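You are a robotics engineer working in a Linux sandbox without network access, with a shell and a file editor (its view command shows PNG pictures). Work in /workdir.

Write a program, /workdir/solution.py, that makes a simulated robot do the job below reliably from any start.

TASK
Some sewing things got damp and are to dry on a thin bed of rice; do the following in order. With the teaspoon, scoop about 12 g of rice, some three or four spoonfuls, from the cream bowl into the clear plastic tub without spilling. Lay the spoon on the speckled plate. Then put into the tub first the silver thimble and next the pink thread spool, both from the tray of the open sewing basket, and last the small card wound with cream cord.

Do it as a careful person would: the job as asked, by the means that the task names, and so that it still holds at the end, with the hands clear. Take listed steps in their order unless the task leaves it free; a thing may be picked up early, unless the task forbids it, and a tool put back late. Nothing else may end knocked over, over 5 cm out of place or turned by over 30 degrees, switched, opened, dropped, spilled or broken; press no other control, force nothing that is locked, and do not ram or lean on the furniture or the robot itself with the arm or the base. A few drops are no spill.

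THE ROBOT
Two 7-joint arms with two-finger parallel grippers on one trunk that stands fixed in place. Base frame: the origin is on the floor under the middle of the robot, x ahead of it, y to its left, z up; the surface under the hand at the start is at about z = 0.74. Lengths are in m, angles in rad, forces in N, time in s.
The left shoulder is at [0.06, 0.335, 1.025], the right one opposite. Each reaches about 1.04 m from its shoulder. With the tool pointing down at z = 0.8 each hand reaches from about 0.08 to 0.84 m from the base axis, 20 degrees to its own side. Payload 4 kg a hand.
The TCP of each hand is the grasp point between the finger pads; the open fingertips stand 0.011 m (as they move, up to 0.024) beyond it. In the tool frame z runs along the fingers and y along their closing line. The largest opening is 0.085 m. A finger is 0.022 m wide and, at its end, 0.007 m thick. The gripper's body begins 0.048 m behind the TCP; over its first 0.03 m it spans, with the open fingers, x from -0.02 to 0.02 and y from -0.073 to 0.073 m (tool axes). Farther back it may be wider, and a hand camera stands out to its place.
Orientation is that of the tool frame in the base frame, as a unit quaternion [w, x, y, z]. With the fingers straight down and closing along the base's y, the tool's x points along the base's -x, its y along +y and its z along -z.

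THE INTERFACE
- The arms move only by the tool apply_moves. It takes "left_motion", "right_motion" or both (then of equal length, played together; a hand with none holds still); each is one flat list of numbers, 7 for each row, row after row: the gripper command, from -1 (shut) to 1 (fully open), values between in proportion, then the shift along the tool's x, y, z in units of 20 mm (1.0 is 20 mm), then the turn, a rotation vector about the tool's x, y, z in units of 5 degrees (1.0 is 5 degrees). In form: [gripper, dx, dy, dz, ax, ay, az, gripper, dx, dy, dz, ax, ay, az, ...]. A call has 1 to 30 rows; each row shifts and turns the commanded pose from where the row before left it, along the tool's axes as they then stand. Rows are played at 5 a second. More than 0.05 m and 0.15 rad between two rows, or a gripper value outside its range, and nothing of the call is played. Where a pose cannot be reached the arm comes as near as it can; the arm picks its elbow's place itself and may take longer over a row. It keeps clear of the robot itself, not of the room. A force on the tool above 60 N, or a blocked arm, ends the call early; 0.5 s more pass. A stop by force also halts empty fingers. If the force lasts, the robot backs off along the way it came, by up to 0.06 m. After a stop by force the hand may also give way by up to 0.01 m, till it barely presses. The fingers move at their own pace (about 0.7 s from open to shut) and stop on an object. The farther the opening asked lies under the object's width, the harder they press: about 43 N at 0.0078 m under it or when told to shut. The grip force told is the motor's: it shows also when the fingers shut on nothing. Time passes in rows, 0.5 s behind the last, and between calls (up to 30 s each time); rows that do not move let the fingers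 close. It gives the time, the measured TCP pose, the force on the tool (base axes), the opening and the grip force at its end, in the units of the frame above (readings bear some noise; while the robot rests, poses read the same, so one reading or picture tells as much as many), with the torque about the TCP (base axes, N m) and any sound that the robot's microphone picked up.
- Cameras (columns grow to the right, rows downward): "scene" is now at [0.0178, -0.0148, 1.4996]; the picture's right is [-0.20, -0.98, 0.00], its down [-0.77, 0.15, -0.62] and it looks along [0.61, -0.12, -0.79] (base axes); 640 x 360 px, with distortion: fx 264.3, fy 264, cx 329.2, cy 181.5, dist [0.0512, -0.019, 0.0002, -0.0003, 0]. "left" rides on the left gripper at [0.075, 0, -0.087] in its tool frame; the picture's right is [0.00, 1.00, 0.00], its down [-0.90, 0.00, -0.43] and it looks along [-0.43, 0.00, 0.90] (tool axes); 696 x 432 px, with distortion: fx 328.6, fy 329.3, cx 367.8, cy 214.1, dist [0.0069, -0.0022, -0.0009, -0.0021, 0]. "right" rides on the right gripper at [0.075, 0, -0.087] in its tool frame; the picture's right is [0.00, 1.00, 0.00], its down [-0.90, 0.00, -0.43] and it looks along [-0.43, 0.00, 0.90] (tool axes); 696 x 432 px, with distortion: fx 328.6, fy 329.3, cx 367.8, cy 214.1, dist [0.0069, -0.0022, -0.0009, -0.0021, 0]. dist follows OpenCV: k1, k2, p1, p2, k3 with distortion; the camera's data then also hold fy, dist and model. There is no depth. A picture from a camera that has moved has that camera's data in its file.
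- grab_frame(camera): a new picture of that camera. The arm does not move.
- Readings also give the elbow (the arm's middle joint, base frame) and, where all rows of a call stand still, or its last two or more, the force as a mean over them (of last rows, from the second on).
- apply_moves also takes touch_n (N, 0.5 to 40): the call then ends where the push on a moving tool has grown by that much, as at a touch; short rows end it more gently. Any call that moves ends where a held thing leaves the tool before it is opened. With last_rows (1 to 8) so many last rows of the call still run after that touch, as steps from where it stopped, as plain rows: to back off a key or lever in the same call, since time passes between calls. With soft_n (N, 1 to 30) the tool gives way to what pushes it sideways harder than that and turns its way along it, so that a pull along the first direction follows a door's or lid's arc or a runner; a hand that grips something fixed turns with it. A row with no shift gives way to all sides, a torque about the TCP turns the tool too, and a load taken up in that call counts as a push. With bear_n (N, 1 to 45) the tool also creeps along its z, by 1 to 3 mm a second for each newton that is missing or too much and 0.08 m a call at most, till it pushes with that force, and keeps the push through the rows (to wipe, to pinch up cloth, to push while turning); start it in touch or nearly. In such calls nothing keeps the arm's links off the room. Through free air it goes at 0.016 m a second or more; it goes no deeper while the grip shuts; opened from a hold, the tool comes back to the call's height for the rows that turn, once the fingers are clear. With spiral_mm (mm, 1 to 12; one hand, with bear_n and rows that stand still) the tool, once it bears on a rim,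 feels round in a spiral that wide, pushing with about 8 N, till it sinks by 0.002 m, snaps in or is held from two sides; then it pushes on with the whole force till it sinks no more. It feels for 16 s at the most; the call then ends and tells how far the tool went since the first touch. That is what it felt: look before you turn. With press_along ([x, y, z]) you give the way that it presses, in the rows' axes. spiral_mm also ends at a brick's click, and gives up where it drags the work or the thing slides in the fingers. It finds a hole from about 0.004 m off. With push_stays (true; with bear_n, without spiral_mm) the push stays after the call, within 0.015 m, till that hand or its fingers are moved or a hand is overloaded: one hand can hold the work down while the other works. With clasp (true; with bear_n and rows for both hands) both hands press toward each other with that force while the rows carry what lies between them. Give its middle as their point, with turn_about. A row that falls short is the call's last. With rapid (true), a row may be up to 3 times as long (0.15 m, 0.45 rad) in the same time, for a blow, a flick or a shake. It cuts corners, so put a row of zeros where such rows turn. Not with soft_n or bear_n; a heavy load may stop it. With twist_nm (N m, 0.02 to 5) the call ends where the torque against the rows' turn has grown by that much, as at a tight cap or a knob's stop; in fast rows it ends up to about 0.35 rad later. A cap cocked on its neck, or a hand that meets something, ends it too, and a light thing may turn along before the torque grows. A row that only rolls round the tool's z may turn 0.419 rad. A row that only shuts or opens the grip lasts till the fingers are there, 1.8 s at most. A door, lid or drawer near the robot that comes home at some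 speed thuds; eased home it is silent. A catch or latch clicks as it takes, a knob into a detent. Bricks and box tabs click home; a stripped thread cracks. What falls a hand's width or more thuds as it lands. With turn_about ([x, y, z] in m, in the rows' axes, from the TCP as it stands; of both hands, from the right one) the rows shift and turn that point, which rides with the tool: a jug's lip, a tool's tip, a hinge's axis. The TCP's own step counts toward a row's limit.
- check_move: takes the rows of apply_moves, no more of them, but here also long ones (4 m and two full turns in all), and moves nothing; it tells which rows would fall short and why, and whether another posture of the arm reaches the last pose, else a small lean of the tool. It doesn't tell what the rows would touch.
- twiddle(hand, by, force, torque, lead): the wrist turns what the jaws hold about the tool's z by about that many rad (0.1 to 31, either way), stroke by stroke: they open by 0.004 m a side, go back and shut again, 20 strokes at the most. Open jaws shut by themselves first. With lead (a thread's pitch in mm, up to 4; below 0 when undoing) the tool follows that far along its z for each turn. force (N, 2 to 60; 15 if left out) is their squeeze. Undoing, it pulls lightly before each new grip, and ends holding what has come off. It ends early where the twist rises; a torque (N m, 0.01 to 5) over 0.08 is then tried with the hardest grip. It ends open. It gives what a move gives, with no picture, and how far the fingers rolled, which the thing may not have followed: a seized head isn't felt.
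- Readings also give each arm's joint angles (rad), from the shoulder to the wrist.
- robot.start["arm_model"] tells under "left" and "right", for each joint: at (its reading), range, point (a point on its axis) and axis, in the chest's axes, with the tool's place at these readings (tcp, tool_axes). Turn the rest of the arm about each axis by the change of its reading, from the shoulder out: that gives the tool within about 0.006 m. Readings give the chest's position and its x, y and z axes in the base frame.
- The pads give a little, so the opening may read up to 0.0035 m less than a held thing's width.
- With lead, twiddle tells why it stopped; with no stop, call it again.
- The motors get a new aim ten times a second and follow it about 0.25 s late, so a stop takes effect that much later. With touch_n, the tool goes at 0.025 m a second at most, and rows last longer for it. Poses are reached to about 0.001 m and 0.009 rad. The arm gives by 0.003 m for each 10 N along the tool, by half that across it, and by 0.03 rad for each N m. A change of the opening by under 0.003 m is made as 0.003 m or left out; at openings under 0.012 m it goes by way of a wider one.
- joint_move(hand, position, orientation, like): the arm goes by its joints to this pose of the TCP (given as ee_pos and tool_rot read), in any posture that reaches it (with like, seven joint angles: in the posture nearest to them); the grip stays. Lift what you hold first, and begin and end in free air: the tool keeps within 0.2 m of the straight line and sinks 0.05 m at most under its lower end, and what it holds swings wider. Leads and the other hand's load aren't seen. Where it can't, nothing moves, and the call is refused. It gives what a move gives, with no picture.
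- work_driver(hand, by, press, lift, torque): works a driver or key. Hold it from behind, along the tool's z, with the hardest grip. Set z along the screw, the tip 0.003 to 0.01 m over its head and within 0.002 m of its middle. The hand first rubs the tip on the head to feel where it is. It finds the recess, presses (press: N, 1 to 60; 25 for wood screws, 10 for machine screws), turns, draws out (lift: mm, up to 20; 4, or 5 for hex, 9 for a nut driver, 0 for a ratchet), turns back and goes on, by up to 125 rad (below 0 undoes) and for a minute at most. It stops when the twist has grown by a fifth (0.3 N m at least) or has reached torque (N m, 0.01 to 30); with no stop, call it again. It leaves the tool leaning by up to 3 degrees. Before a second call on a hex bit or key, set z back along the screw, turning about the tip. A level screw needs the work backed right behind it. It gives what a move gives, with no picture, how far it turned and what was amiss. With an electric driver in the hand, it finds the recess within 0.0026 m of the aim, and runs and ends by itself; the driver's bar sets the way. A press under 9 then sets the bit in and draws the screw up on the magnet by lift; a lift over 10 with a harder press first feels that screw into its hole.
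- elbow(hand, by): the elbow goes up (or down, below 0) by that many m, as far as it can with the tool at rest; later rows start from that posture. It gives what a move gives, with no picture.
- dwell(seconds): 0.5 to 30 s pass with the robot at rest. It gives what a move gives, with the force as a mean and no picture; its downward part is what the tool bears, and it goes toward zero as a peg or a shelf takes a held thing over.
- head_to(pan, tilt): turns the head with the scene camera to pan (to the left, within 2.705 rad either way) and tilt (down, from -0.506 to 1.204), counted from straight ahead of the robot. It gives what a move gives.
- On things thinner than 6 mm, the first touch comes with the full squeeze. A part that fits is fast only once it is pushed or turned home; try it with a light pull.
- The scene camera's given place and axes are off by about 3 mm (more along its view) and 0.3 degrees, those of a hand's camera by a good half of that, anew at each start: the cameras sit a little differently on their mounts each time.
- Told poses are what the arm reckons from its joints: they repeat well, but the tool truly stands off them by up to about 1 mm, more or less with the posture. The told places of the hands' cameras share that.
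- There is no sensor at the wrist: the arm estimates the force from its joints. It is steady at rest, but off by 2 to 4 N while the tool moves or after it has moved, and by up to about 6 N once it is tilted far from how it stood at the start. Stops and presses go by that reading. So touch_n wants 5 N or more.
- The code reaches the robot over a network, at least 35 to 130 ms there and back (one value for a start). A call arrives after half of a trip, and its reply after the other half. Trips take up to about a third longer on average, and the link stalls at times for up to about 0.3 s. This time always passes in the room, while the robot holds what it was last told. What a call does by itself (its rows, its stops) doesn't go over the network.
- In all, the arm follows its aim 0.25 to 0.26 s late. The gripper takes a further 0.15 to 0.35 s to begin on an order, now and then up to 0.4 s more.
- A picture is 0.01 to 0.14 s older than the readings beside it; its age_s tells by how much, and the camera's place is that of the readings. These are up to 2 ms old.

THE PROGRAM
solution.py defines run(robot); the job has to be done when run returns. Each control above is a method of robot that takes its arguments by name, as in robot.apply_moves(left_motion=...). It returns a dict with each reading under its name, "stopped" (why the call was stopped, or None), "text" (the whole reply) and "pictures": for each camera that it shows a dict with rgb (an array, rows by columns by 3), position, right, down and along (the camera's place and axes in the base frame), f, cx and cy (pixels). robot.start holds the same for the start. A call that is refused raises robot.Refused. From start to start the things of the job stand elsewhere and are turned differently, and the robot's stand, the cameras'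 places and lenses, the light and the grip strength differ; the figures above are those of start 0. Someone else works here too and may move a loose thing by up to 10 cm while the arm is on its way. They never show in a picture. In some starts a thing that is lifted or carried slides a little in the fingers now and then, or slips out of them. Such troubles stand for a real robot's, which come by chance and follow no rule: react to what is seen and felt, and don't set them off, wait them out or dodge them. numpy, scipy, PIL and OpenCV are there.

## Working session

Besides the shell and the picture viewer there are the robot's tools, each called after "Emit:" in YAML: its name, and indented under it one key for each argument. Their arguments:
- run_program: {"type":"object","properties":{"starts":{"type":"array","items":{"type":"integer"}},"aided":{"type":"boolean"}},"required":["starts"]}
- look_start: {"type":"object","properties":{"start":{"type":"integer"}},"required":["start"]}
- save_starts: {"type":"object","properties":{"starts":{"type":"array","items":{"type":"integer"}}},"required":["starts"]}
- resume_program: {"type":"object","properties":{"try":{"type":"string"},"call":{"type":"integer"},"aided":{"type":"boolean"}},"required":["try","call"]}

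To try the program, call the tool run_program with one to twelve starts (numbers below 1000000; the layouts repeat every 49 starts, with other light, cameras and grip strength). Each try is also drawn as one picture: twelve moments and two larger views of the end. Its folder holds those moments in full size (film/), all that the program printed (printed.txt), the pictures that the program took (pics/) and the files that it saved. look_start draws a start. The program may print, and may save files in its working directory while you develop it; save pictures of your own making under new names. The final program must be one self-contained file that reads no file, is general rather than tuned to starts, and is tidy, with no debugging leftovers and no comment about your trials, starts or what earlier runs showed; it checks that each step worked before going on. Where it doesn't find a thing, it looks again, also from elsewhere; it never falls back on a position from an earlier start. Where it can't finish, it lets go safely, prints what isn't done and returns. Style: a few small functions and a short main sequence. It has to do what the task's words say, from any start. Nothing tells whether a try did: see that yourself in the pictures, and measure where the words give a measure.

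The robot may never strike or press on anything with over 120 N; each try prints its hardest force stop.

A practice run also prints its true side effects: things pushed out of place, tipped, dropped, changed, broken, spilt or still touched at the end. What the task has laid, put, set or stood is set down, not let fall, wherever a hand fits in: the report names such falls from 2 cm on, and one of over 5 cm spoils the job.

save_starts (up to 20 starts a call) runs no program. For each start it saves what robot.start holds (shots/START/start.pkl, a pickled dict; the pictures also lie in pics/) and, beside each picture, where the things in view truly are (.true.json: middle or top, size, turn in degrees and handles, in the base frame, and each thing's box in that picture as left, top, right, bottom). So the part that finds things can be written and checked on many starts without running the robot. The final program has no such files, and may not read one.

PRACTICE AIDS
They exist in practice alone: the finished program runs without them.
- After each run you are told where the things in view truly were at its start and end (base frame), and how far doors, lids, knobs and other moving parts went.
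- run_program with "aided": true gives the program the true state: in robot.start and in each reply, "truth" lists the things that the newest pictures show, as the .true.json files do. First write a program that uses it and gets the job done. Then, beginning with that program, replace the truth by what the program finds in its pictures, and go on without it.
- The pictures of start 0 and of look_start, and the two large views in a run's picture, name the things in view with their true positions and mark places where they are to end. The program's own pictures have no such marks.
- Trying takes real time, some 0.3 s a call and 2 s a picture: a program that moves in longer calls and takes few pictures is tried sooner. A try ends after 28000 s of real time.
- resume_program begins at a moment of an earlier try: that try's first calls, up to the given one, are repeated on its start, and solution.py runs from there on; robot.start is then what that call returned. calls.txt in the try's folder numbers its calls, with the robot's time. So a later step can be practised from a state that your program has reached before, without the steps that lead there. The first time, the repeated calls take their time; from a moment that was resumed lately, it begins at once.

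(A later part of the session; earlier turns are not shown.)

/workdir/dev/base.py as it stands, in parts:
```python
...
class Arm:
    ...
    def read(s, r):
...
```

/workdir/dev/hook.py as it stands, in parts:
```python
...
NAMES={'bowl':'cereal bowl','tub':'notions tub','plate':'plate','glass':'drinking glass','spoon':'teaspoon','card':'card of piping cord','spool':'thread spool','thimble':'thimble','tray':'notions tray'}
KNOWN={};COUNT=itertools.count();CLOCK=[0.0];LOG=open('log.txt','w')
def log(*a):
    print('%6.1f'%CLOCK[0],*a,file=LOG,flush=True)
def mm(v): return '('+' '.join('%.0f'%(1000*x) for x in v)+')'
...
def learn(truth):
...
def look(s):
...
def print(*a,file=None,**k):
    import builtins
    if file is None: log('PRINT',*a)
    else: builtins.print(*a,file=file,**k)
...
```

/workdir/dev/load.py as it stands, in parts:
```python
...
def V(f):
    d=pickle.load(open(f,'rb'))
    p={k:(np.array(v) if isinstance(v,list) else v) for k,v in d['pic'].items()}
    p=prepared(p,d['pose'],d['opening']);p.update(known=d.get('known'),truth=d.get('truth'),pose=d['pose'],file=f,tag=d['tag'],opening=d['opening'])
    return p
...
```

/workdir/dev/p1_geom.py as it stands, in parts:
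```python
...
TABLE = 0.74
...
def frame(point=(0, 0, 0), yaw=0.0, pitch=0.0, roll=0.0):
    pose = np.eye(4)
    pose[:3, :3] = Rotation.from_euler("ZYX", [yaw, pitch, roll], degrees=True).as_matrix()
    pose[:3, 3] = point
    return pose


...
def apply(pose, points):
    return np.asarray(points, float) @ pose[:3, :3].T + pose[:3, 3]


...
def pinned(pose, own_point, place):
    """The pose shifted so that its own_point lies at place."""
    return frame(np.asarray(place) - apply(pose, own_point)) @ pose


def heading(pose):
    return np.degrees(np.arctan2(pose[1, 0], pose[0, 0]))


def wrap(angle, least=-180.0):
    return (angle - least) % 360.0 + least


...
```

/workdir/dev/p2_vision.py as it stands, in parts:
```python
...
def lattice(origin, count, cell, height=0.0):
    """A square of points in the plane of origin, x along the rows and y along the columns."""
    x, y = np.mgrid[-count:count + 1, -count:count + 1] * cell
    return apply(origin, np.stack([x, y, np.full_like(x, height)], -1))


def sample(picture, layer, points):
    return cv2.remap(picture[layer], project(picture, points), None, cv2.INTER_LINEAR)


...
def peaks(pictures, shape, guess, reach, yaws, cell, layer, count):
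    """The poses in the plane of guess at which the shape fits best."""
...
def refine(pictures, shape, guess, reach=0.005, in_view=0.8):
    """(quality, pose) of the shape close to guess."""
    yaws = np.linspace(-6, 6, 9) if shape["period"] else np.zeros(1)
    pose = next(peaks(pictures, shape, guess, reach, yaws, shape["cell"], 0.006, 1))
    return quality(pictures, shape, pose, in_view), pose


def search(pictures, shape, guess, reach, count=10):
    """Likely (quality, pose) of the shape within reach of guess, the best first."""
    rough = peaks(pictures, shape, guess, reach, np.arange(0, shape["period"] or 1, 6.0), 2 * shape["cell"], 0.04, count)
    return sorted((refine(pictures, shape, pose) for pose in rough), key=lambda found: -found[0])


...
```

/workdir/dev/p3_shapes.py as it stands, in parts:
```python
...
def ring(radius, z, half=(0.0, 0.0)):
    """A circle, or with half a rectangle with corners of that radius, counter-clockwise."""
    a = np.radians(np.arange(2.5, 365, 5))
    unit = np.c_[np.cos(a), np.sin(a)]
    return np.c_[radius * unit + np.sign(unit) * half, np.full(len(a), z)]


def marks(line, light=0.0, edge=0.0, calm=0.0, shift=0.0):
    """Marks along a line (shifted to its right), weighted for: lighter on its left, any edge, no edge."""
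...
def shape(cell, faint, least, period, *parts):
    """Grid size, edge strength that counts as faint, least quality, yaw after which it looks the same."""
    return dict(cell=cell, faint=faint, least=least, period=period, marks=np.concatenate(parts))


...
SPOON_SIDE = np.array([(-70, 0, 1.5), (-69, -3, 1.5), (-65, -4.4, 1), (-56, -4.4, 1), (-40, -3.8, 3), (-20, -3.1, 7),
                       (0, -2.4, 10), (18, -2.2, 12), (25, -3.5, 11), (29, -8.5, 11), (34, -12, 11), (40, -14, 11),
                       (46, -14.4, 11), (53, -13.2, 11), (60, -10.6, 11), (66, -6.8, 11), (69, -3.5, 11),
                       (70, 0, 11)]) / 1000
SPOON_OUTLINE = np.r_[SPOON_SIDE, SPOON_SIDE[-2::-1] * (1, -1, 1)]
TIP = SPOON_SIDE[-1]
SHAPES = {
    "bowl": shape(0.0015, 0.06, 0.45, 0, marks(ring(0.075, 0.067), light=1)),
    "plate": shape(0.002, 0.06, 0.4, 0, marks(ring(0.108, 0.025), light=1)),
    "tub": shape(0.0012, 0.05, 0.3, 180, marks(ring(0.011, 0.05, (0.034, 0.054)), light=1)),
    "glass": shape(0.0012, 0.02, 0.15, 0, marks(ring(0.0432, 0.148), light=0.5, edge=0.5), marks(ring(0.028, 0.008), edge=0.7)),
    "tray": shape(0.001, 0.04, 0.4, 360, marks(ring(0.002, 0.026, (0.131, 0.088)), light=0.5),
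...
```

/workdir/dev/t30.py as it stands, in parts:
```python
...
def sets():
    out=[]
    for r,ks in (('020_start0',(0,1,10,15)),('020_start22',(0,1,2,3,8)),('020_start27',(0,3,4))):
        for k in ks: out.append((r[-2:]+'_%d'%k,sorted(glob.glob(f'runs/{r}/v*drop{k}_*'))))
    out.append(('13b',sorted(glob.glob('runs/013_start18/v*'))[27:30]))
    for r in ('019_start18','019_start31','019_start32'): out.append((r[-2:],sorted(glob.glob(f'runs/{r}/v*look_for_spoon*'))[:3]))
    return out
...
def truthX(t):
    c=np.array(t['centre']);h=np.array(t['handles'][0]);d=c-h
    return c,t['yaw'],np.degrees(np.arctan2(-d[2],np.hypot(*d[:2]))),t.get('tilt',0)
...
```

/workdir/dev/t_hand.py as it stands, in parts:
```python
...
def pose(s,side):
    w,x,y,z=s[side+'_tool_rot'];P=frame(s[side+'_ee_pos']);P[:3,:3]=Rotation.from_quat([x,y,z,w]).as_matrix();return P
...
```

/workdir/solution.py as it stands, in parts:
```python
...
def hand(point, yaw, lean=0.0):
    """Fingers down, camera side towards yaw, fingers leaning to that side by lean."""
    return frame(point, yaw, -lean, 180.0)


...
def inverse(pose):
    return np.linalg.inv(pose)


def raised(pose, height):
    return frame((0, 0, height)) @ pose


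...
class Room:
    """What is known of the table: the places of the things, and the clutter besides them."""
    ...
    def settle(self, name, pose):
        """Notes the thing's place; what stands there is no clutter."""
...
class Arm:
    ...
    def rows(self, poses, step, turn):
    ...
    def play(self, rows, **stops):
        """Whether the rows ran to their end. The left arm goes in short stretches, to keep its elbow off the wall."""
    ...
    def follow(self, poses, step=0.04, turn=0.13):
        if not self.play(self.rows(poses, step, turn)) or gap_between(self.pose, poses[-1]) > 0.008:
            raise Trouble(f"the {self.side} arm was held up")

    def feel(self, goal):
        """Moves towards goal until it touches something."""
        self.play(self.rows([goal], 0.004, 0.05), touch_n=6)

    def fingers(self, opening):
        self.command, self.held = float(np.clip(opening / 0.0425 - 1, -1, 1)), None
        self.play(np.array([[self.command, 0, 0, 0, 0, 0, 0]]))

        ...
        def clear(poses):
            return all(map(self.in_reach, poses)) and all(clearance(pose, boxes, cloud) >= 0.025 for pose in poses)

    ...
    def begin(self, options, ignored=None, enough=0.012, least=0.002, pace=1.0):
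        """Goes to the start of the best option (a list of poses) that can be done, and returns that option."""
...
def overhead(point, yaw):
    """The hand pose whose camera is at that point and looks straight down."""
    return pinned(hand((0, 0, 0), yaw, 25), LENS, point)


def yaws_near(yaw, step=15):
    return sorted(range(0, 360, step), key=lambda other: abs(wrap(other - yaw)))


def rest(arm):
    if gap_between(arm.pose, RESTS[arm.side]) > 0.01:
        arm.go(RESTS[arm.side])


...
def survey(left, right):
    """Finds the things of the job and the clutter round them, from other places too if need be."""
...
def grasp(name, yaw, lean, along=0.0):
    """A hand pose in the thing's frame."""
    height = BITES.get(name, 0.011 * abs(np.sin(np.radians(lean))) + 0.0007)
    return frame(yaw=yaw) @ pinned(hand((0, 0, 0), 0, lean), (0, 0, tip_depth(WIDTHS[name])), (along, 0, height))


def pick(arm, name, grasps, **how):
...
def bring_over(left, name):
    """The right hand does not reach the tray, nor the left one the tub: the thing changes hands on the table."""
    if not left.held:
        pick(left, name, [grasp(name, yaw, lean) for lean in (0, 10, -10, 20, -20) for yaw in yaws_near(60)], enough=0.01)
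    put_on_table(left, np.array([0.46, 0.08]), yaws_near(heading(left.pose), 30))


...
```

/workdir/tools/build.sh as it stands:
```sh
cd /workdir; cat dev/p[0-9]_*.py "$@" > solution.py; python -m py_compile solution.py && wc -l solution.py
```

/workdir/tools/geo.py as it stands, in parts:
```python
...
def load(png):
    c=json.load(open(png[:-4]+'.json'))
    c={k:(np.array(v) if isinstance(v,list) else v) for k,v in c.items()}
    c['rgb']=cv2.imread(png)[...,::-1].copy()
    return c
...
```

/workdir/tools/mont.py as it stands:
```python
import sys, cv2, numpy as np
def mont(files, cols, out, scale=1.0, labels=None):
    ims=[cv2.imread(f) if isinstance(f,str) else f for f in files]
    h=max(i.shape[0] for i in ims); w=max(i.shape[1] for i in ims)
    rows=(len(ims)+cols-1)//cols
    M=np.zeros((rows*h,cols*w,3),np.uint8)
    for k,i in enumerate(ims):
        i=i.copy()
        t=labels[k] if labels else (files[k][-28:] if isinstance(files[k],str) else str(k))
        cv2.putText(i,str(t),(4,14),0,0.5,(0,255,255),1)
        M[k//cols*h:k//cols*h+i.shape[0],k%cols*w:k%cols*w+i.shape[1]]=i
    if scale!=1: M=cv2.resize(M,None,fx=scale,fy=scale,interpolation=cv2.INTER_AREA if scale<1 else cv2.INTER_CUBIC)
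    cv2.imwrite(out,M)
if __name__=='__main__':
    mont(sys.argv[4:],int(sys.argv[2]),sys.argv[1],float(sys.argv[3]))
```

```bash
cd /workdir; export OMP_NUM_THREADS=1; cat > dev/t32.py <<'E'
__name__='x';exec(open('dev/t30.py').read())
def tilted(att,faint=.05):
    return dict(shape(0.001,faint,.2,360,marks(apply(att,SPOON_OUTLINE),edge=1)),attitude=att)
def search2(pictures, shape, guess, reach, count=4):
    rough = peaks(pictures, shape, guess, reach, np.arange(0, shape["period"] or 1, 6.0), 2 * shape["cell"], 0.012, count)
    return sorted((refine(pictures, shape, pose,in_view=.6) for pose in rough), key=lambda found: -found[0])
def show(P,s,c,yaw,pitch,tilt):
    d=(apply(P,(0,0,.007))-c)@frame(yaw=yaw)[:3,:3]
    return '%.2f (%d %d %d) y%d p%d t%d'%(s,*(1000*d),wrap(heading(P)-yaw),-np.degrees(np.arcsin(P[2,0]))-pitch,np.degrees(np.arccos(P[2,2]))-tilt)
if sys.argv[0].endswith('t32.py'):
  for name,fs in sets():
    pics=[V(f) for f in fs];K=pics[-1]['known'];t=K['teaspoon'];T=truthX(t);c,yaw,pitch,tilt=T
    t0=time.time();res=[]
    for cont,z in (('cereal bowl',.031),('notions tub',.008)):
        if cont not in K: continue
        C=np.array([*K[cont]['centre'][:2],TABLE+z])
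        if np.linalg.norm(C-c)>.25: continue
        for p in (19,26,33,-22):
            for roll in (0,180):
                att=pinned(frame(pitch=p,roll=roll),TIP if p>0 else SPOON_SIDE[0],(0,0,0))
                q,P=search2(pics,tilted(att),frame(C),.055)[0];res.append((q,P@att,cont[-4:]))
    for nm,att in (('up',np.eye(4)),('down',frame((0,0,.0135),0,3,180))):
        sh=tilted(att);sh['marks']=np.r_[sh['marks'],marks(apply(att,SPOON_OUTLINE)[::int(att[1,1])],calm=.5,shift=.008)]
        q,P=search(pics,sh,frame((c[0]+.02,c[1]-.03,TABLE)),.1)[0];res.append((q,P@att,nm))
    res.sort(key=lambda r:-r[0])
    print(name,' | '.join(r[2]+' '+show(r[1],r[0],*T) for r in res[:3]),'|',' '.join('%s %.2f'%(r[2],r[0]) for r in res if r[2] in('up','down')),'%.0fs'%(time.time()-t0),flush=True)
E
python dev/t32.py
```

```text
Traceback (most recent call last):
  File "/workdir/dev/t32.py", line 23, in <module>
    sh=tilted(att);sh['marks']=np.r_[sh['marks'],marks(apply(att,SPOON_OUTLINE)[::int(att[1,1])],calm=.5,shift=.008)]
                                                       ~~~~~~~~~~~~~~~~~~~~~~~~^^^^^^^^^^^^^^^^^
ValueError: slice step cannot be zero
```

```bash
cd /workdir; export OMP_NUM_THREADS=1; sed -i 's/\[::int(att\[1,1\])\]/[::round(att[1,1])]/' dev/t32.py; python dev/t32.py
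```

```text
t0_0 bowl 0.22 (0 0 -3) y0 p-2 t-3 | bowl 0.14 (-3 2 4) y0 p4 t3 |  tub 0.11 (-105 80 -24) y-140 p-43 t136 | down 0.02 up 0.00 135s
t0_1 bowl 0.26 (-2 0 3) y1 p1 t0 | bowl 0.17 (0 0 10) y1 p1 t128 | bowl 0.16 (-1 -1 2) y1 p-5 t135 | up 0.06 down 0.04 98s
t0_10 bowl 0.21 (-1 1 11) y-1 p9 t8 | bowl 0.20 (-4 0 4) y-1 p2 t1 | bowl 0.17 (-1 1 11) y-1 p2 t130 | down 0.04 up 0.04 106s
t0_15  tub 0.43 (0 0 3) y0 p0 t5 |  tub 0.40 (0 -1 3) y2 p6 t-116 |  tub 0.31 (1 -1 10) y2 p6 t-1 | down 0.09 up 0.03 102s
22_0 bowl 0.17 (0 0 7) y0 p7 t-132 | bowl 0.15 (-1 0 6) y1 p0 t3 |  tub 0.12 (40 -116 -11) y-170 p-40 t-136 | up 0.07 down 0.03 100s
Still running in the background as job /tmp/bash_jobs.1000/96e0a358619c (pid 5533).
```

```bash
sleep 120; tail -n +6 /tmp/bash_jobs.1000/96e0a358619c/stdout
```

```text
22_1 bowl 0.15 (0 1 3) y-2 p0 t1 | bowl 0.13 (-2 0 13) y-3 p0 t-135 |  tub 0.12 (5 -129 -6) y2 p47 t-3 | down 0.06 up 0.05 96s
22_2 up 0.00 (1 0 0) y0 p0 t-4 | down 0.00 (1 1 0) y-4 p3 t171 | up 0.00 down 0.00 4s
22_3  tub 0.17 (3 188 -2) y104 p9 t122 |  tub 0.12 (3 188 -9) y106 p2 t129 | up 0.12 (109 30 -45) y-71 p-23 t-24 | up 0.12 down 0.09 101s
22_8 bowl 0.23 (-3 0 5) y0 p1 t-1 | bowl 0.22 (-1 0 4) y0 p-5 t132 | bowl 0.19 (-3 0 -2) y-1 p-5 t-9 | down 0.07 up 0.06 110s
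27_0 bowl 0.14 (-5 -2 2) y0 p-5 t125 | bowl 0.14 (-5 -1 3) y3 p1 t-8 |  tub 0.14 (-121 -76 -15) y56 p-46 t-12 | down 0.07 up 0.05 106s
27_3 bowl 0.18 (-10 0 -1) y-3 p-5 t-7 |  tub 0.16 (-68 -80 -22) y135 p-46 t131 |  tub 0.15 (-63 -76 -12) y127 p-46 t-4 | up 0.07 down 0.05 111s
27_4  tub 0.20 (-108 -114 -4) y-121 p9 t120 | bowl 0.17 (-3 1 -3) y0 p-4 t-7 | bowl 0.16 (-4 0 11) y0 p2 t127 | up 0.06 down 0.04 109s
13b  tub 0.20 (-44 69 -25) y25 p-53 t106 |  tub 0.15 (-39 57 -15) y19 p-53 t-29 | bowl 0.09 (-5 2 -4) y-4 p-12 t-32 | up 0.03 down 0.00 107s
```

```bash
cd /workdir; export OMP_NUM_THREADS=1; tail -n 3 /tmp/bash_jobs.1000/96e0a358619c/stdout; cat > dev/e8.py <<'E'


def run(robot):
    learn(robot.start.get('truth'));learn(robot.start.get('truth'))
    rng=np.random.default_rng(int(KNOWN['teaspoon']['yaw'])%100)
    room=Room();right=Arm(robot,'right',room);left=Arm(robot,'left',room)
    survey(left,right)
    C=lambda n:room.places[n][:3,3]
    for name in ('thimble','spool','card'):
      try:
        if name!='card':
            rest(right);bring_over(left,name);rest(left)
      except Exception as e: log('EXC',repr(e));continue
      arm=right
      for k in range(6):
       try:
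        if k==0: pick(arm,name,[grasp(name,y,20,-0.008*(name=='card')) for y in ((0,180) if name=='card' else yaws_near(0))])
        else:
            t=KNOWN[NAMES[name]];c=np.array(t['centre']);arm.fingers(.08 if name=='card' else .05)
            room.lost.add(name)
            opts=[]
            for y in ((0,180) if name=='card' else (0,180,90,270)):
                g=pinned(hand((0,0,0),t['yaw']+y,10),(0,0,.022),(*c[:2],TABLE+.004));opts.append([raised(g,.07),raised(g,.03),g])
            a,b,g=arm.begin(opts,least=0,enough=.005);arm.follow([b]);arm.feel(g);arm.fingers(0);log('GAP',arm.opening)
            arm.follow([raised(arm.pose,.05)])
            if arm.opening>.005:
                arm.held=name;arm.grip=inverse(frame((*c[:2],TABLE),heading(g)))@g
        spot=C('bowl')+(0.02,-.19,0)+(*rng.uniform(-.02,.02,2),0);spot[2]=TABLE+rng.uniform(.05,.18)
        if arm.held: arm.begin([[frame(spot,y)@arm.grip] for y in rng.permutation(np.arange(0,360,15))],enough=.005)
        arm.fingers(.085);robot.dwell(seconds=2)
        STACK.append(['drop%d'%k,name])
        last=np.array([*spot[:2],TABLE])
        for offset in ((-0.07, 0.07, 0), (-0.02, 0, 0), (-0.07, -0.07, 0)):
            arm.begin([[overhead(apply(frame(last+(0,0,.24), yaw), offset), yaw)] for yaw in yaws_near(heading(arm.pose))],enough=.025,least=.02)
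            arm.look()
        STACK.pop()
        t=KNOWN[NAMES[name]]
        log('DROP',k,name,'h%d'%(100*(spot[2]-TABLE)),mm(t['centre']-last),'yaw',t['yaw'],'tilt',t.get('tilt'))
       except Exception as e:
        log('EXC',k,repr(e));STACK.clear()
        arm.play(arm.rows([raised(arm.pose,1.0-arm.pose[2,3])],.03,.1));arm.look()
      t=KNOWN[NAMES[name]];room.settle(name,frame((*t['centre'][:2],TABLE)))
E
sh tools/build.sh dev/hook.py; cat dev/e8.py >> solution.py
```

```text
27_3 bowl 0.18 (-10 0 -1) y-3 p-5 t-7 |  tub 0.16 (-68 -80 -22) y135 p-46 t131 |  tub 0.15 (-63 -76 -12) y127 p-46 t-4 | up 0.07 down 0.05 111s
27_4  tub 0.20 (-108 -114 -4) y-121 p9 t120 | bowl 0.17 (-3 1 -3) y0 p-4 t-7 | bowl 0.16 (-4 0 11) y0 p2 t127 | up 0.06 down 0.04 109s
13b  tub 0.20 (-44 69 -25) y25 p-53 t106 |  tub 0.15 (-39 57 -15) y19 p-53 t-29 | bowl 0.09 (-5 2 -4) y-4 p-12 t-32 | up 0.03 down 0.00 107s
942 solution.py
```

Emit:
run_program:
  starts: [22,27,24]
  aided: true

```text
start 22: the program ran to its end; ended at 605 s after 488 calls; force stops 0; side effects: none; picture: runs/021_start22/film.png
truly, at the start (base frame, m): teaspoon middle [0.346, 0.074, 0.747], turned -11.0 degrees; cereal bowl middle [0.54, -0.15, 0.774], turned 90.0 degrees; notions tub middle [0.72, -0.13, 0.765], turned 90.0 degrees; plate middle [0.325, -0.465, 0.753], turned -96.0 degrees; thimble middle [0.675, 0.425, 0.82], turned 90.0 degrees; card of piping cord middle [0.5, 0.078, 0.755], turned 110.0 degrees; steam iron middle [0.61, 0.219, 0.863], turned -81.0 degrees; starch can cap middle [0.448, 0.392, 0.864], turned 100.0 degrees; thread spool middle [0.6, 0.325, 0.825], turned 90.0 degrees; drinking glass middle [0.355, -0.128, 0.814], turned 90.0 degrees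; thread spool middle [0.555, 0.412, 0.825], turned 90.0 degrees; starch can middle [0.448, 0.392, 0.803], turned 100.0 degrees; notions tray middle [0.64, 0.369, 0.821], turned 90.0 degrees; elastic roll middle [0.715, 0.322, 0.824], turned 90.0 degrees; steam iron cord middle [0.378, 0.322, 0.749]; sewing basket middle [0.64, 0.369, 0.784], turned 90.0 degrees
truly, at the end (base frame, m): teaspoon middle [0.346, 0.074, 0.747], turned -11.0 degrees; cereal bowl middle [0.54, -0.15, 0.774], turned 90.0 degrees; notions tub middle [0.72, -0.13, 0.765], turned 90.0 degrees; plate middle [0.36, -0.399, 0.753], turned -100.0 degrees; thimble middle [0.472, -0.176, 0.75], turned 178.0 degrees; thread spool middle [0.55, -0.366, 0.754], turned -163.0 degrees; card of piping cord middle [0.576, -0.281, 0.755], turned -67.0 degrees; drinking glass middle [0.355, -0.128, 0.814], turned 90.0 degrees; sewing basket lid middle [0.64, 0.511, 0.914], turned to 108.0 degrees (shut 0.0, open 108.0); thread spool middle [0.6, 0.325, 0.825], turned 90.0 degrees; starch can cap middle [0.448, 0.392, 0.864], turned 100.0 degrees; thread spool middle [0.555, 0.412, 0.825], turned 90.0 degrees; notions tray middle [0.64, 0.369, 0.821], turned 90.0 degrees; steam iron middle [0.61, 0.219, 0.863], turned -81.0 degrees; elastic roll middle [0.715, 0.322, 0.824], turned 90.0 degrees; steam iron heat dial middle [0.613, 0.219, 0.828], turned to 0.0 degrees (shut 0.0, open 270.0)
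truly, parts that move: sewing basket lid turns from 0 (shut) to 108 (open) degrees: 108 at the start, 108 to 108 on the way, 108 at the end; steam iron heat dial turns from 0 (shut) to 270 (open) degrees: 0 at the start, 0 to 0 on the way, 0 at the end; basket handle turns from -116 (shut) to 116 (open) degrees: 116 at the start, 116 to 116 on the way, 116 at the end

start 27: the program ran to its end; ended at 564 s after 475 calls; force stops 0; side effects: none; picture: runs/021_start27/film.png
truly, at the start (base frame, m): teaspoon middle [0.368, -0.062, 0.747], turned -134.0 degrees; cereal bowl middle [0.59, -0.2, 0.774], turned 90.0 degrees; notions tub middle [0.77, -0.18, 0.765], turned 90.0 degrees; plate middle [0.378, -0.439, 0.753], turned -86.0 degrees; thimble middle [0.725, 0.375, 0.82], turned 90.0 degrees; thread spool middle [0.785, 0.35, 0.825], turned 90.0 degrees; card of piping cord middle [0.49, -0.03, 0.755], turned 168.0 degrees; drinking glass middle [0.405, -0.178, 0.814], turned 90.0 degrees; steam iron middle [0.66, 0.169, 0.863], turned -81.0 degrees; starch can cap middle [0.498, 0.342, 0.864], turned 100.0 degrees; steam iron cord middle [0.428, 0.272, 0.749]; thread spool middle [0.65, 0.275, 0.825], turned 90.0 degrees; starch can middle [0.498, 0.342, 0.803], turned 100.0 degrees; thread spool middle [0.605, 0.362, 0.825], turned 90.0 degrees; notions tray middle [0.69, 0.319, 0.821], turned 90.0 degrees; sewing pin middle [0.739, 0.102, 0.763], turned -86.0 degrees
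truly, at the end (base frame, m): teaspoon middle [0.368, -0.062, 0.747], turned -134.0 degrees; cereal bowl middle [0.59, -0.2, 0.774], turned 90.0 degrees; notions tub middle [0.77, -0.18, 0.765], turned 90.0 degrees; plate middle [0.378, -0.439, 0.753], turned -86.0 degrees; thimble middle [0.703, -0.292, 0.749], turned 158.0 degrees; thread spool middle [0.636, -0.376, 0.755], turned 11.0 degrees; card of piping cord middle [0.597, -0.401, 0.755], turned 119.0 degrees; sewing basket lid middle [0.69, 0.461, 0.914], turned to 108.0 degrees (shut 0.0, open 108.0); starch can cap middle [0.498, 0.342, 0.864], turned 100.0 degrees; thread spool middle [0.605, 0.362, 0.825], turned 90.0 degrees; thread spool middle [0.65, 0.275, 0.825], turned 90.0 degrees; notions tray middle [0.69, 0.319, 0.821], turned 90.0 degrees; starch can middle [0.498, 0.342, 0.803], turned 100.0 degrees; steam iron middle [0.66, 0.169, 0.863], turned -81.0 degrees; elastic roll middle [0.765, 0.272, 0.824], turned 90.0 degrees; steam iron heat dial middle [0.663, 0.169, 0.828], turned to 0.0 degrees (shut 0.0, open 270.0)
truly, parts that move: sewing basket lid turns from 0 (shut) to 108 (open) degrees: 108 at the start, 108 to 108 on the way, 108 at the end; steam iron heat dial turns from 0 (shut) to 270 (open) degrees: 0 at the start, 0 to 0 on the way, 0 at the end; basket handle turns from -116 (shut) to 116 (open) degrees: 116 at the start, 116 to 116 on the way, 116 at the end

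start 24: the program ran to its end; ended at 585 s after 462 calls; force stops 0; side effects: spilled 48 ml or g; cereal bowl was dropped, not set down; something was spilt; picture: runs/021_start24/film.png
truly, at the start (base frame, m): teaspoon middle [0.296, -0.038, 0.747], turned -20.0 degrees; cereal bowl middle [0.54, -0.2, 0.774], turned 90.0 degrees; notions tub middle [0.72, -0.18, 0.765], turned 90.0 degrees; plate middle [0.413, -0.546, 0.753], turned -112.0 degrees; thimble middle [0.675, 0.375, 0.82], turned 90.0 degrees; card of piping cord middle [0.47, 0.019, 0.755], turned 173.0 degrees; steam iron middle [0.61, 0.169, 0.863], turned -81.0 degrees; drinking glass middle [0.355, -0.178, 0.814], turned 90.0 degrees; starch can cap middle [0.448, 0.342, 0.864], turned 100.0 degrees; thread spool middle [0.6, 0.275, 0.825], turned 90.0 degrees; starch can middle [0.448, 0.342, 0.803], turned 100.0 degrees; thread spool middle [0.555, 0.362, 0.825], turned 90.0 degrees; steam iron cord middle [0.378, 0.272, 0.749]; notions tray middle [0.64, 0.319, 0.821], turned 90.0 degrees; sewing pin middle [0.689, 0.102, 0.763], turned -86.0 degrees; elastic roll middle [0.715, 0.272, 0.824], turned 90.0 degrees
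truly, at the end (base frame, m): teaspoon middle [0.296, -0.038, 0.747], turned -20.0 degrees; cereal bowl middle [0.573, -0.274, 0.774], turned 180.0 degrees; notions tub middle [0.72, -0.18, 0.765], turned 90.0 degrees; plate middle [0.419, -0.538, 0.753], turned -108.0 degrees; thimble middle [0.507, -0.29, 0.749], turned -138.0 degrees; thread spool middle [0.552, -0.379, 0.755], turned 26.0 degrees; card of piping cord middle [0.615, -0.471, 0.755], turned 125.0 degrees; sewing basket lid middle [0.64, 0.461, 0.914], turned to 108.0 degrees (shut 0.0, open 108.0); drinking glass middle [0.355, -0.178, 0.814], turned 90.0 degrees; starch can cap middle [0.448, 0.342, 0.864], turned 100.0 degrees; thread spool middle [0.555, 0.362, 0.825], turned 90.0 degrees; thread spool middle [0.6, 0.275, 0.825], turned 90.0 degrees; notions tray middle [0.64, 0.319, 0.821], turned 90.0 degrees; elastic roll middle [0.715, 0.272, 0.824], turned 90.0 degrees; steam iron middle [0.61, 0.169, 0.863], turned -81.0 degrees; steam iron heat dial middle [0.613, 0.169, 0.828], turned to 0.0 degrees (shut 0.0, open 270.0)
truly, parts that move: sewing basket lid turns from 0 (shut) to 108 (open) degrees: 108 at the start, 108 to 108 on the way, 108 at the end; steam iron heat dial turns from 0 (shut) to 270 (open) degrees: 0 at the start, 0 to 0 on the way, 0 at the end; basket handle turns from -116 (shut) to 116 (open) degrees: 116 at the start, 116 to 116 on the way, 116 at the end
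```

```bash
cd /workdir; export OMP_NUM_THREADS=1; tail -n 3 /tmp/bash_jobs.1000/96e0a358619c/stdout; for r in runs/021_*; do echo $r; grep -E "DROP|EXC|GAP" $r/log.txt | cut -c8- | sed -E 's/DROP //; s/GAP 0.0/g/; s/yaw /y/; s/tilt /t/; s/thimble/th/; s/spool/sp/; s/card/ca/' | tr '\n' ';' | cut -c1-900; echo; done; grep -E "MOVED cereal|EXC" -B2 runs/021_start24/log.txt | sed -E 's/ elb .* q \[[^]]*\]//' | cut -c1-150 | head -12
```

```text
18 down 0.63 (0 0 -1) y0 p0 t0 | up 0.43 (-2 0 -1) y-2 p-2 t-175 |  tub 0.32 (-99 181 21) y144 p-24 t-18 | down 0.63 up 0.43 113s
31 up 0.49 (0 -2 0) y0 p0 t-5 | down 0.20 (0 -2 0) y-5 p3 t171 | bowl 0.10 (-122 123 50) y26 p18 t155 | up 0.49 down 0.20 55s
32 up 0.49 (-1 -1 0) y0 p0 t-5 | down 0.24 (1 -1 0) y0 p3 t171 | bowl 0.19 (-109 102 45) y-141 p-21 t152 | up 0.49 down 0.24 76s
runs/021_start22
0 th h14 (22 41 9) y-31.0 t95;g213;1 th h9 (128 -41 9) y68.0 t95;g213;2 th h11 (-40 12 10) y-64.0 t0;g18;3 th h5 (-12 -4 9) y-66.0 t95;g213;4 th h9 (-86 -93 9) y-40.0 t95;g215;5 th h10 (-80 151 10) y178.0 t0;0 sp h10 (-1 -1 15) y135.0 t0;g275;1 sp h7 (1 -0 15) y-77.0 t0;g275;2 sp h15 (1 0 15) y-17.0 t0;g275;3 sp h8 (1 -0 15) y75.0 t0;g275;4 sp h6 (1 -0 15) y60.0 t0;g275;5 sp h8 (-1 -1 15) y165.0 t0;0 ca h11 (-5 -8 45) y-146.0 t0;g607;1 ca h17 (-2 -22 26) y-167.0 t53;g372;EXC 2 Trouble('the right arm was held up');g;3 ca h9 (55 -36 15) y-144.0 t180;g6;4 ca h6 (-3 6 32) y154.0 t140;g615;5 ca h13 (9 48 15) y-67.0 t180;

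runs/021_start24
EXC 0 Trouble('the th slipped out');g207;1 th h6 (49 -94 9) y32.0 t95;g213;2 th h14 (-71 119 9) y-144.0 t95;g157;3 th h14 (-49 120 9) y-144.0 t95;g179;EXC 4 Trouble('the right arm was held up');g176;EXC 5 Trouble('the th slipped out');0 sp h7 (0 1 15) y59.0 t0;g277;1 sp h10 (-1 0 15) y-45.0 t0;g277;2 sp h6 (0 -1 15) y-89.0 t0;g277;3 sp h12 (-1 -0 15) y0.0 t0;g;4 sp h11 (-45 25 15) y-3.0 t0;g277;5 sp h9 (-1 0 15) y44.0 t0;0 ca h10 (-15 1 28) y74.0 t58;g367;EXC 1 Trouble('the right arm was held up');g;EXC 2 Trouble('the right arm was held up');g431;3 ca h8 (27 -47 15) y-112.0 t0;g599;4 ca h17 (49 -72 15) y124.0 t180;g599;5 ca h16 (57 -69 15) y125.0 t0;

runs/021_start27
0 th h5 (-25 -52 9) y-37.0 t95;g211;1 th h6 (27 40 9) y151.0 t95;g211;2 th h7 (125 78 10) y117.0 t0;g185;3 th h6 (2 69 10) y-168.0 t0;g185;4 th h12 (7 3 10) y4.0 t0;g185;5 th h14 (-54 -8 9) y99.0 t95;0 sp h15 (3 3 15) y61.0 t0;g;1 sp h10 (-22 96 15) y58.0 t0;g276;2 sp h8 (-1 2 15) y165.0 t0;g276;3 sp h10 (1 -1 15) y136.0 t0;g276;4 sp h10 (1 0 15) y15.0 t0;g276;5 sp h9 (-0 1 15) y29.0 t0;0 ca h15 (-11 1 15) y-178.0 t0;g6;1 ca h7 (-3 -2 28) y67.0 t29;g595;2 ca h7 (-18 -6 22) y115.0 t39;g425;EXC 3 Trouble('the right arm was held up');g;EXC 4 Trouble('the right arm was held up');g;EXC 5 Trouble('the right arm was held up');

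 143.9    r (392 159 823) yaw -90 gap 0.0168 
 150.3    r (520 -270 874) yaw 12 gap 0.0 ['heard: thud', 'stopped in row 28 (right hand): the held thing left the tool; the commanded pose is now th'
 150.3 EXC 0 Trouble('the thimble slipped out')
--
 261.9 GAP 0.0179
 262.9    r (509 -283 836) yaw -144 gap 0.0095 
 262.9 EXC 4 Trouble('the right arm was held up')
 264.8    r (510 -283 1002) yaw -144 gap 0.0095 
 264.8 MOVED cereal bowl (537 -202 774) -> (497 -213 965) yaw 154.0 tilt 46
--
 273.8    r (513 -279 827) yaw -144 gap 0.0059 
 276.4    r (531 -312 891) yaw 163 gap 0.0 ['stopped in row 11 (right hand): the held thing left the tool; the commanded pose is now th']
```

```bash
cd /workdir; export OMP_NUM_THREADS=1; python - <<'E'
exec(open('dev/load.py').read())
ims=[];L=[]
for r,ks in (('021_start22',(0,1,3,4,2)),('021_start24',(1,2)),('021_start27',(0,1,5,2))):
    for k in ks:
      for i in (0,1):
        p=V(sorted(glob.glob(f'runs/{r}/v*drop{k}_thimble*'))[i])
        t=p['known']['thimble'];c=np.array(t['centre'])
        g=lattice(frame(c,t['yaw']),60,.0004)
        ims.append((255*(sample(p,'rgb',g)[...,::-1]/255)**.7).astype(np.uint8));L.append(r[-2:]+' %d'%k)
mont(ims,11,'view/s.png',1,L)
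E
```

```text
(no output)
```

View /workdir/view/s.png

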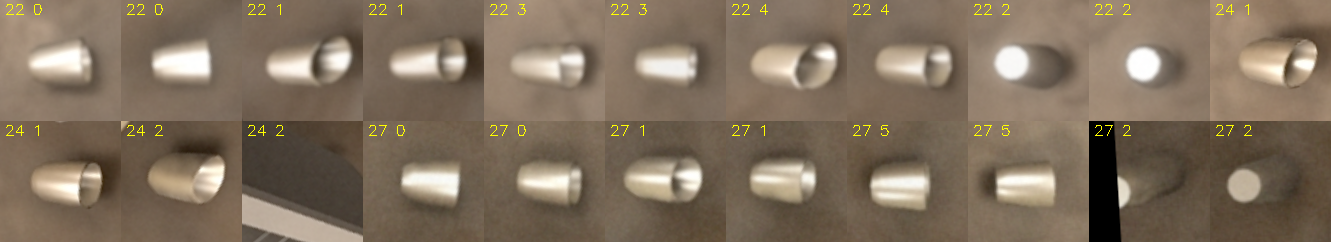

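```bash
cd /workdir; export OMP_NUM_THREADS=1; cat > dev/t33.py <<'E'
exec(open('dev/load.py').read())
def lying(cell,faint,li,ed,en):
    side=[(-.010,-.0091,.0085),(.010,-.0065,.0065)];other=[(.010,.0065,.0065),(-.010,.0091,.0085)]
    return shape(cell,faint,.3,360,marks(side,li,ed),marks(other,li,ed),marks([(.0105,-.005,.007),(.0105,.005,.007)],li*en,ed*en),marks([(-.0105,.008,.009),(-.0105,-.008,.009)],li*en,ed*en))
S=[lying(*a) for a in eval(sys.argv[1])]+[SHAPES['thimble']]
sets=[]
for r,ks in (('021_start22',(0,1,3,4,2)),('021_start24',(1,2)),('021_start27',(0,1,5,2,3))):
    for k in ks: sets.append(sorted(glob.glob(f'runs/{r}/v*drop{k}_thimble*')))
for r in sorted(glob.glob('runs/019*'))[::2]:
    f=sorted(glob.glob(r+'/v*look_for_thimble*'))[:3]
    if f: sets.append(f)
for fs in sets:
    pics=[V(f) for f in fs];t=pics[-1]['known']['thimble'];c=np.array(t['centre']);tray=c[2]>.8
    g=pickle.load(open(fs[0],'rb'))['places']['tray'][:3,3] if tray else np.array([c[0]+.02,c[1]-.03,TABLE])
    out=[];t0=time.time()
    for sh in S:
        res=search(pics,sh,frame(g),.125)
        tr=[(q,P) for q,P in res if np.linalg.norm(P[:2,3]-c[:2])<.006];fa=[q for q,P in res if np.linalg.norm(P[:2,3]-c[:2])>.012]
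        out.append('%.2f/%.2f'%(tr[0][0] if tr else 0,max(fa+[0]))+(' y%3d'%wrap(heading(tr[0][1])-t['yaw']+90) if tr and sh['period'] and t.get('tilt',0)>45 else ''))
    print(fs[0][9:16],'tray' if tray else 't%d'%t.get('tilt',0),' | '.join(out),'%.0fs'%(time.time()-t0),flush=True)
E
python dev/t33.py "[(.0008,.04,1,0,.7),(.0008,.03,.5,.5,.7),(.0008,.03,0,1,.7)]"
```

```text
start22 t95 0.73/0.16 y  5 | 0.52/0.14 y  5 | 0.30/0.12 y  5 | 0.03/0.04 1s
start22 t95 0.40/0.27 y  6 | 0.28/0.19 y  2 | 0.11/0.16 y  0 | 0.00/0.02 1s
start22 t95 0.48/0.17 y -6 | 0.29/0.16 y -6 | 0.07/0.03 y  0 | -0.05/0.03 1s
start22 t95 0.55/0.31 y  0 | 0.32/0.13 y -9 | 0.31/0.00 y -8 | 0.00/0.01 1s
start22 t0 0.13/0.17 | 0.23/0.13 | 0.18/0.00 | 0.50/0.01 1s
start24 t95 0.35/0.25 y173 | 0.20/0.18 y -3 | 0.19/0.09 y -3 | 0.00/0.06 1s
start24 t95 0.43/0.19 y178 | 0.19/0.17 y-138 | 0.12/0.00 y177 | 0.00/0.02 1s
start27 t95 0.61/0.16 y-11 | 0.35/0.09 y-11 | 0.13/0.08 y -5 | 0.00/0.00 1s
start27 t95 0.48/0.25 y-19 | 0.34/0.15 y -4 | 0.28/0.12 y -4 | 0.00/0.03 1s
start27 t95 0.63/0.22 y -3 | 0.43/0.12 y -3 | 0.22/0.00 y  1 | -0.21/0.00 1s
start27 t0 0.00/0.14 | 0.00/0.19 | 0.00/0.10 | 0.47/0.07 1s
start27 t0 0.20/0.20 | 0.14/0.11 | 0.00/0.09 | 0.27/0.00 1s
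start22 tray 0.00/0.23 | 0.00/0.09 | 0.00/0.22 | 0.25/0.06 1s
start24 tray 0.00/0.19 | 0.00/0.10 | 0.00/0.26 | 0.26/0.00 1s
start26 tray 0.00/0.28 | 0.00/0.07 | 0.00/0.18 | 0.26/0.00 1s
start31 tray 0.00/0.34 | 0.00/0.14 | 0.00/0.21 | 0.27/0.00 1s
```

```bash
cd /workdir; export OMP_NUM_THREADS=1; python - <<'E'
s=open('dev/t33.py').read()
a=s.index('def lying');b=s.index('S=[')
s=s[:a]+'''def lying(cell,faint,li,ed,ca,r=.004,w=.0078):
    o=ring(r,.008,(.0108-r,w-r))
    return shape(cell,faint,.3,180,marks(o,li,ed),marks(o,calm=ca,shift=.007))
'''+s[b:]
open('dev/t33.py','w').write(s.replace('+[SHAPES[\'thimble\']]',''))
E
python dev/t33.py "[(.0008,.04,1,0,.5),(.0008,.03,.7,.3,.5),(.0012,.05,1,0,.7),(.0012,.05,.6,.4,.5,.002)]"
```

```text
start22 t95 0.65/0.13 y-179 | 0.52/0.11 y-179 | 0.70/0.14 y-179 | 0.51/0.09 y-179 1s
start22 t95 0.28/0.24 y 22 | 0.20/0.19 y 16 | 0.23/0.19 y 20 | 0.16/0.14 y-176 1s
start22 t95 0.46/0.15 y177 | 0.28/0.09 y-180 | 0.55/0.14 y174 | 0.32/0.09 y174 1s
start22 t95 0.28/0.13 y-176 | 0.24/0.12 y-176 | 0.27/0.13 y-174 | 0.28/0.07 y178 1s
start22 t0 0.03/0.14 | 0.00/0.11 | 0.00/0.13 | 0.00/0.08 1s
start24 t95 0.29/0.20 y173 | 0.12/0.15 y173 | 0.28/0.26 y178 | 0.13/0.15 y166 1s
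start24 t95 0.35/0.13 y-21 | 0.22/0.10 y-22 | 0.43/0.13 y-13 | 0.19/0.09 y -7 1s
start27 t95 0.64/0.10 y175 | 0.48/0.05 y173 | 0.64/0.15 y169 | 0.49/0.07 y169 1s
start27 t95 0.38/0.14 y-19 | 0.24/0.08 y-19 | 0.44/0.13 y-19 | 0.24/0.09 y-16 1s
start27 t95 0.57/0.10 y  0 | 0.43/0.05 y  0 | 0.59/0.15 y171 | 0.50/0.06 y -3 1s
start27 t0 0.00/0.14 | 0.00/0.10 | 0.25/0.14 | 0.00/0.08 1s
start27 t0 0.00/0.14 | 0.01/0.10 | 0.11/0.17 | 0.03/0.11 1s
start22 tray 0.00/0.08 | 0.00/0.06 | 0.00/0.15 | 0.00/0.00 1s
start24 tray 0.00/0.20 | 0.00/0.05 | 0.00/0.10 | 0.00/0.00 1s
start26 tray 0.00/0.06 | 0.00/0.07 | 0.00/0.07 | 0.00/0.03 1s
start31 tray 0.00/0.18 | 0.00/0.04 | 0.00/0.11 | 0.00/0.00 1s
```

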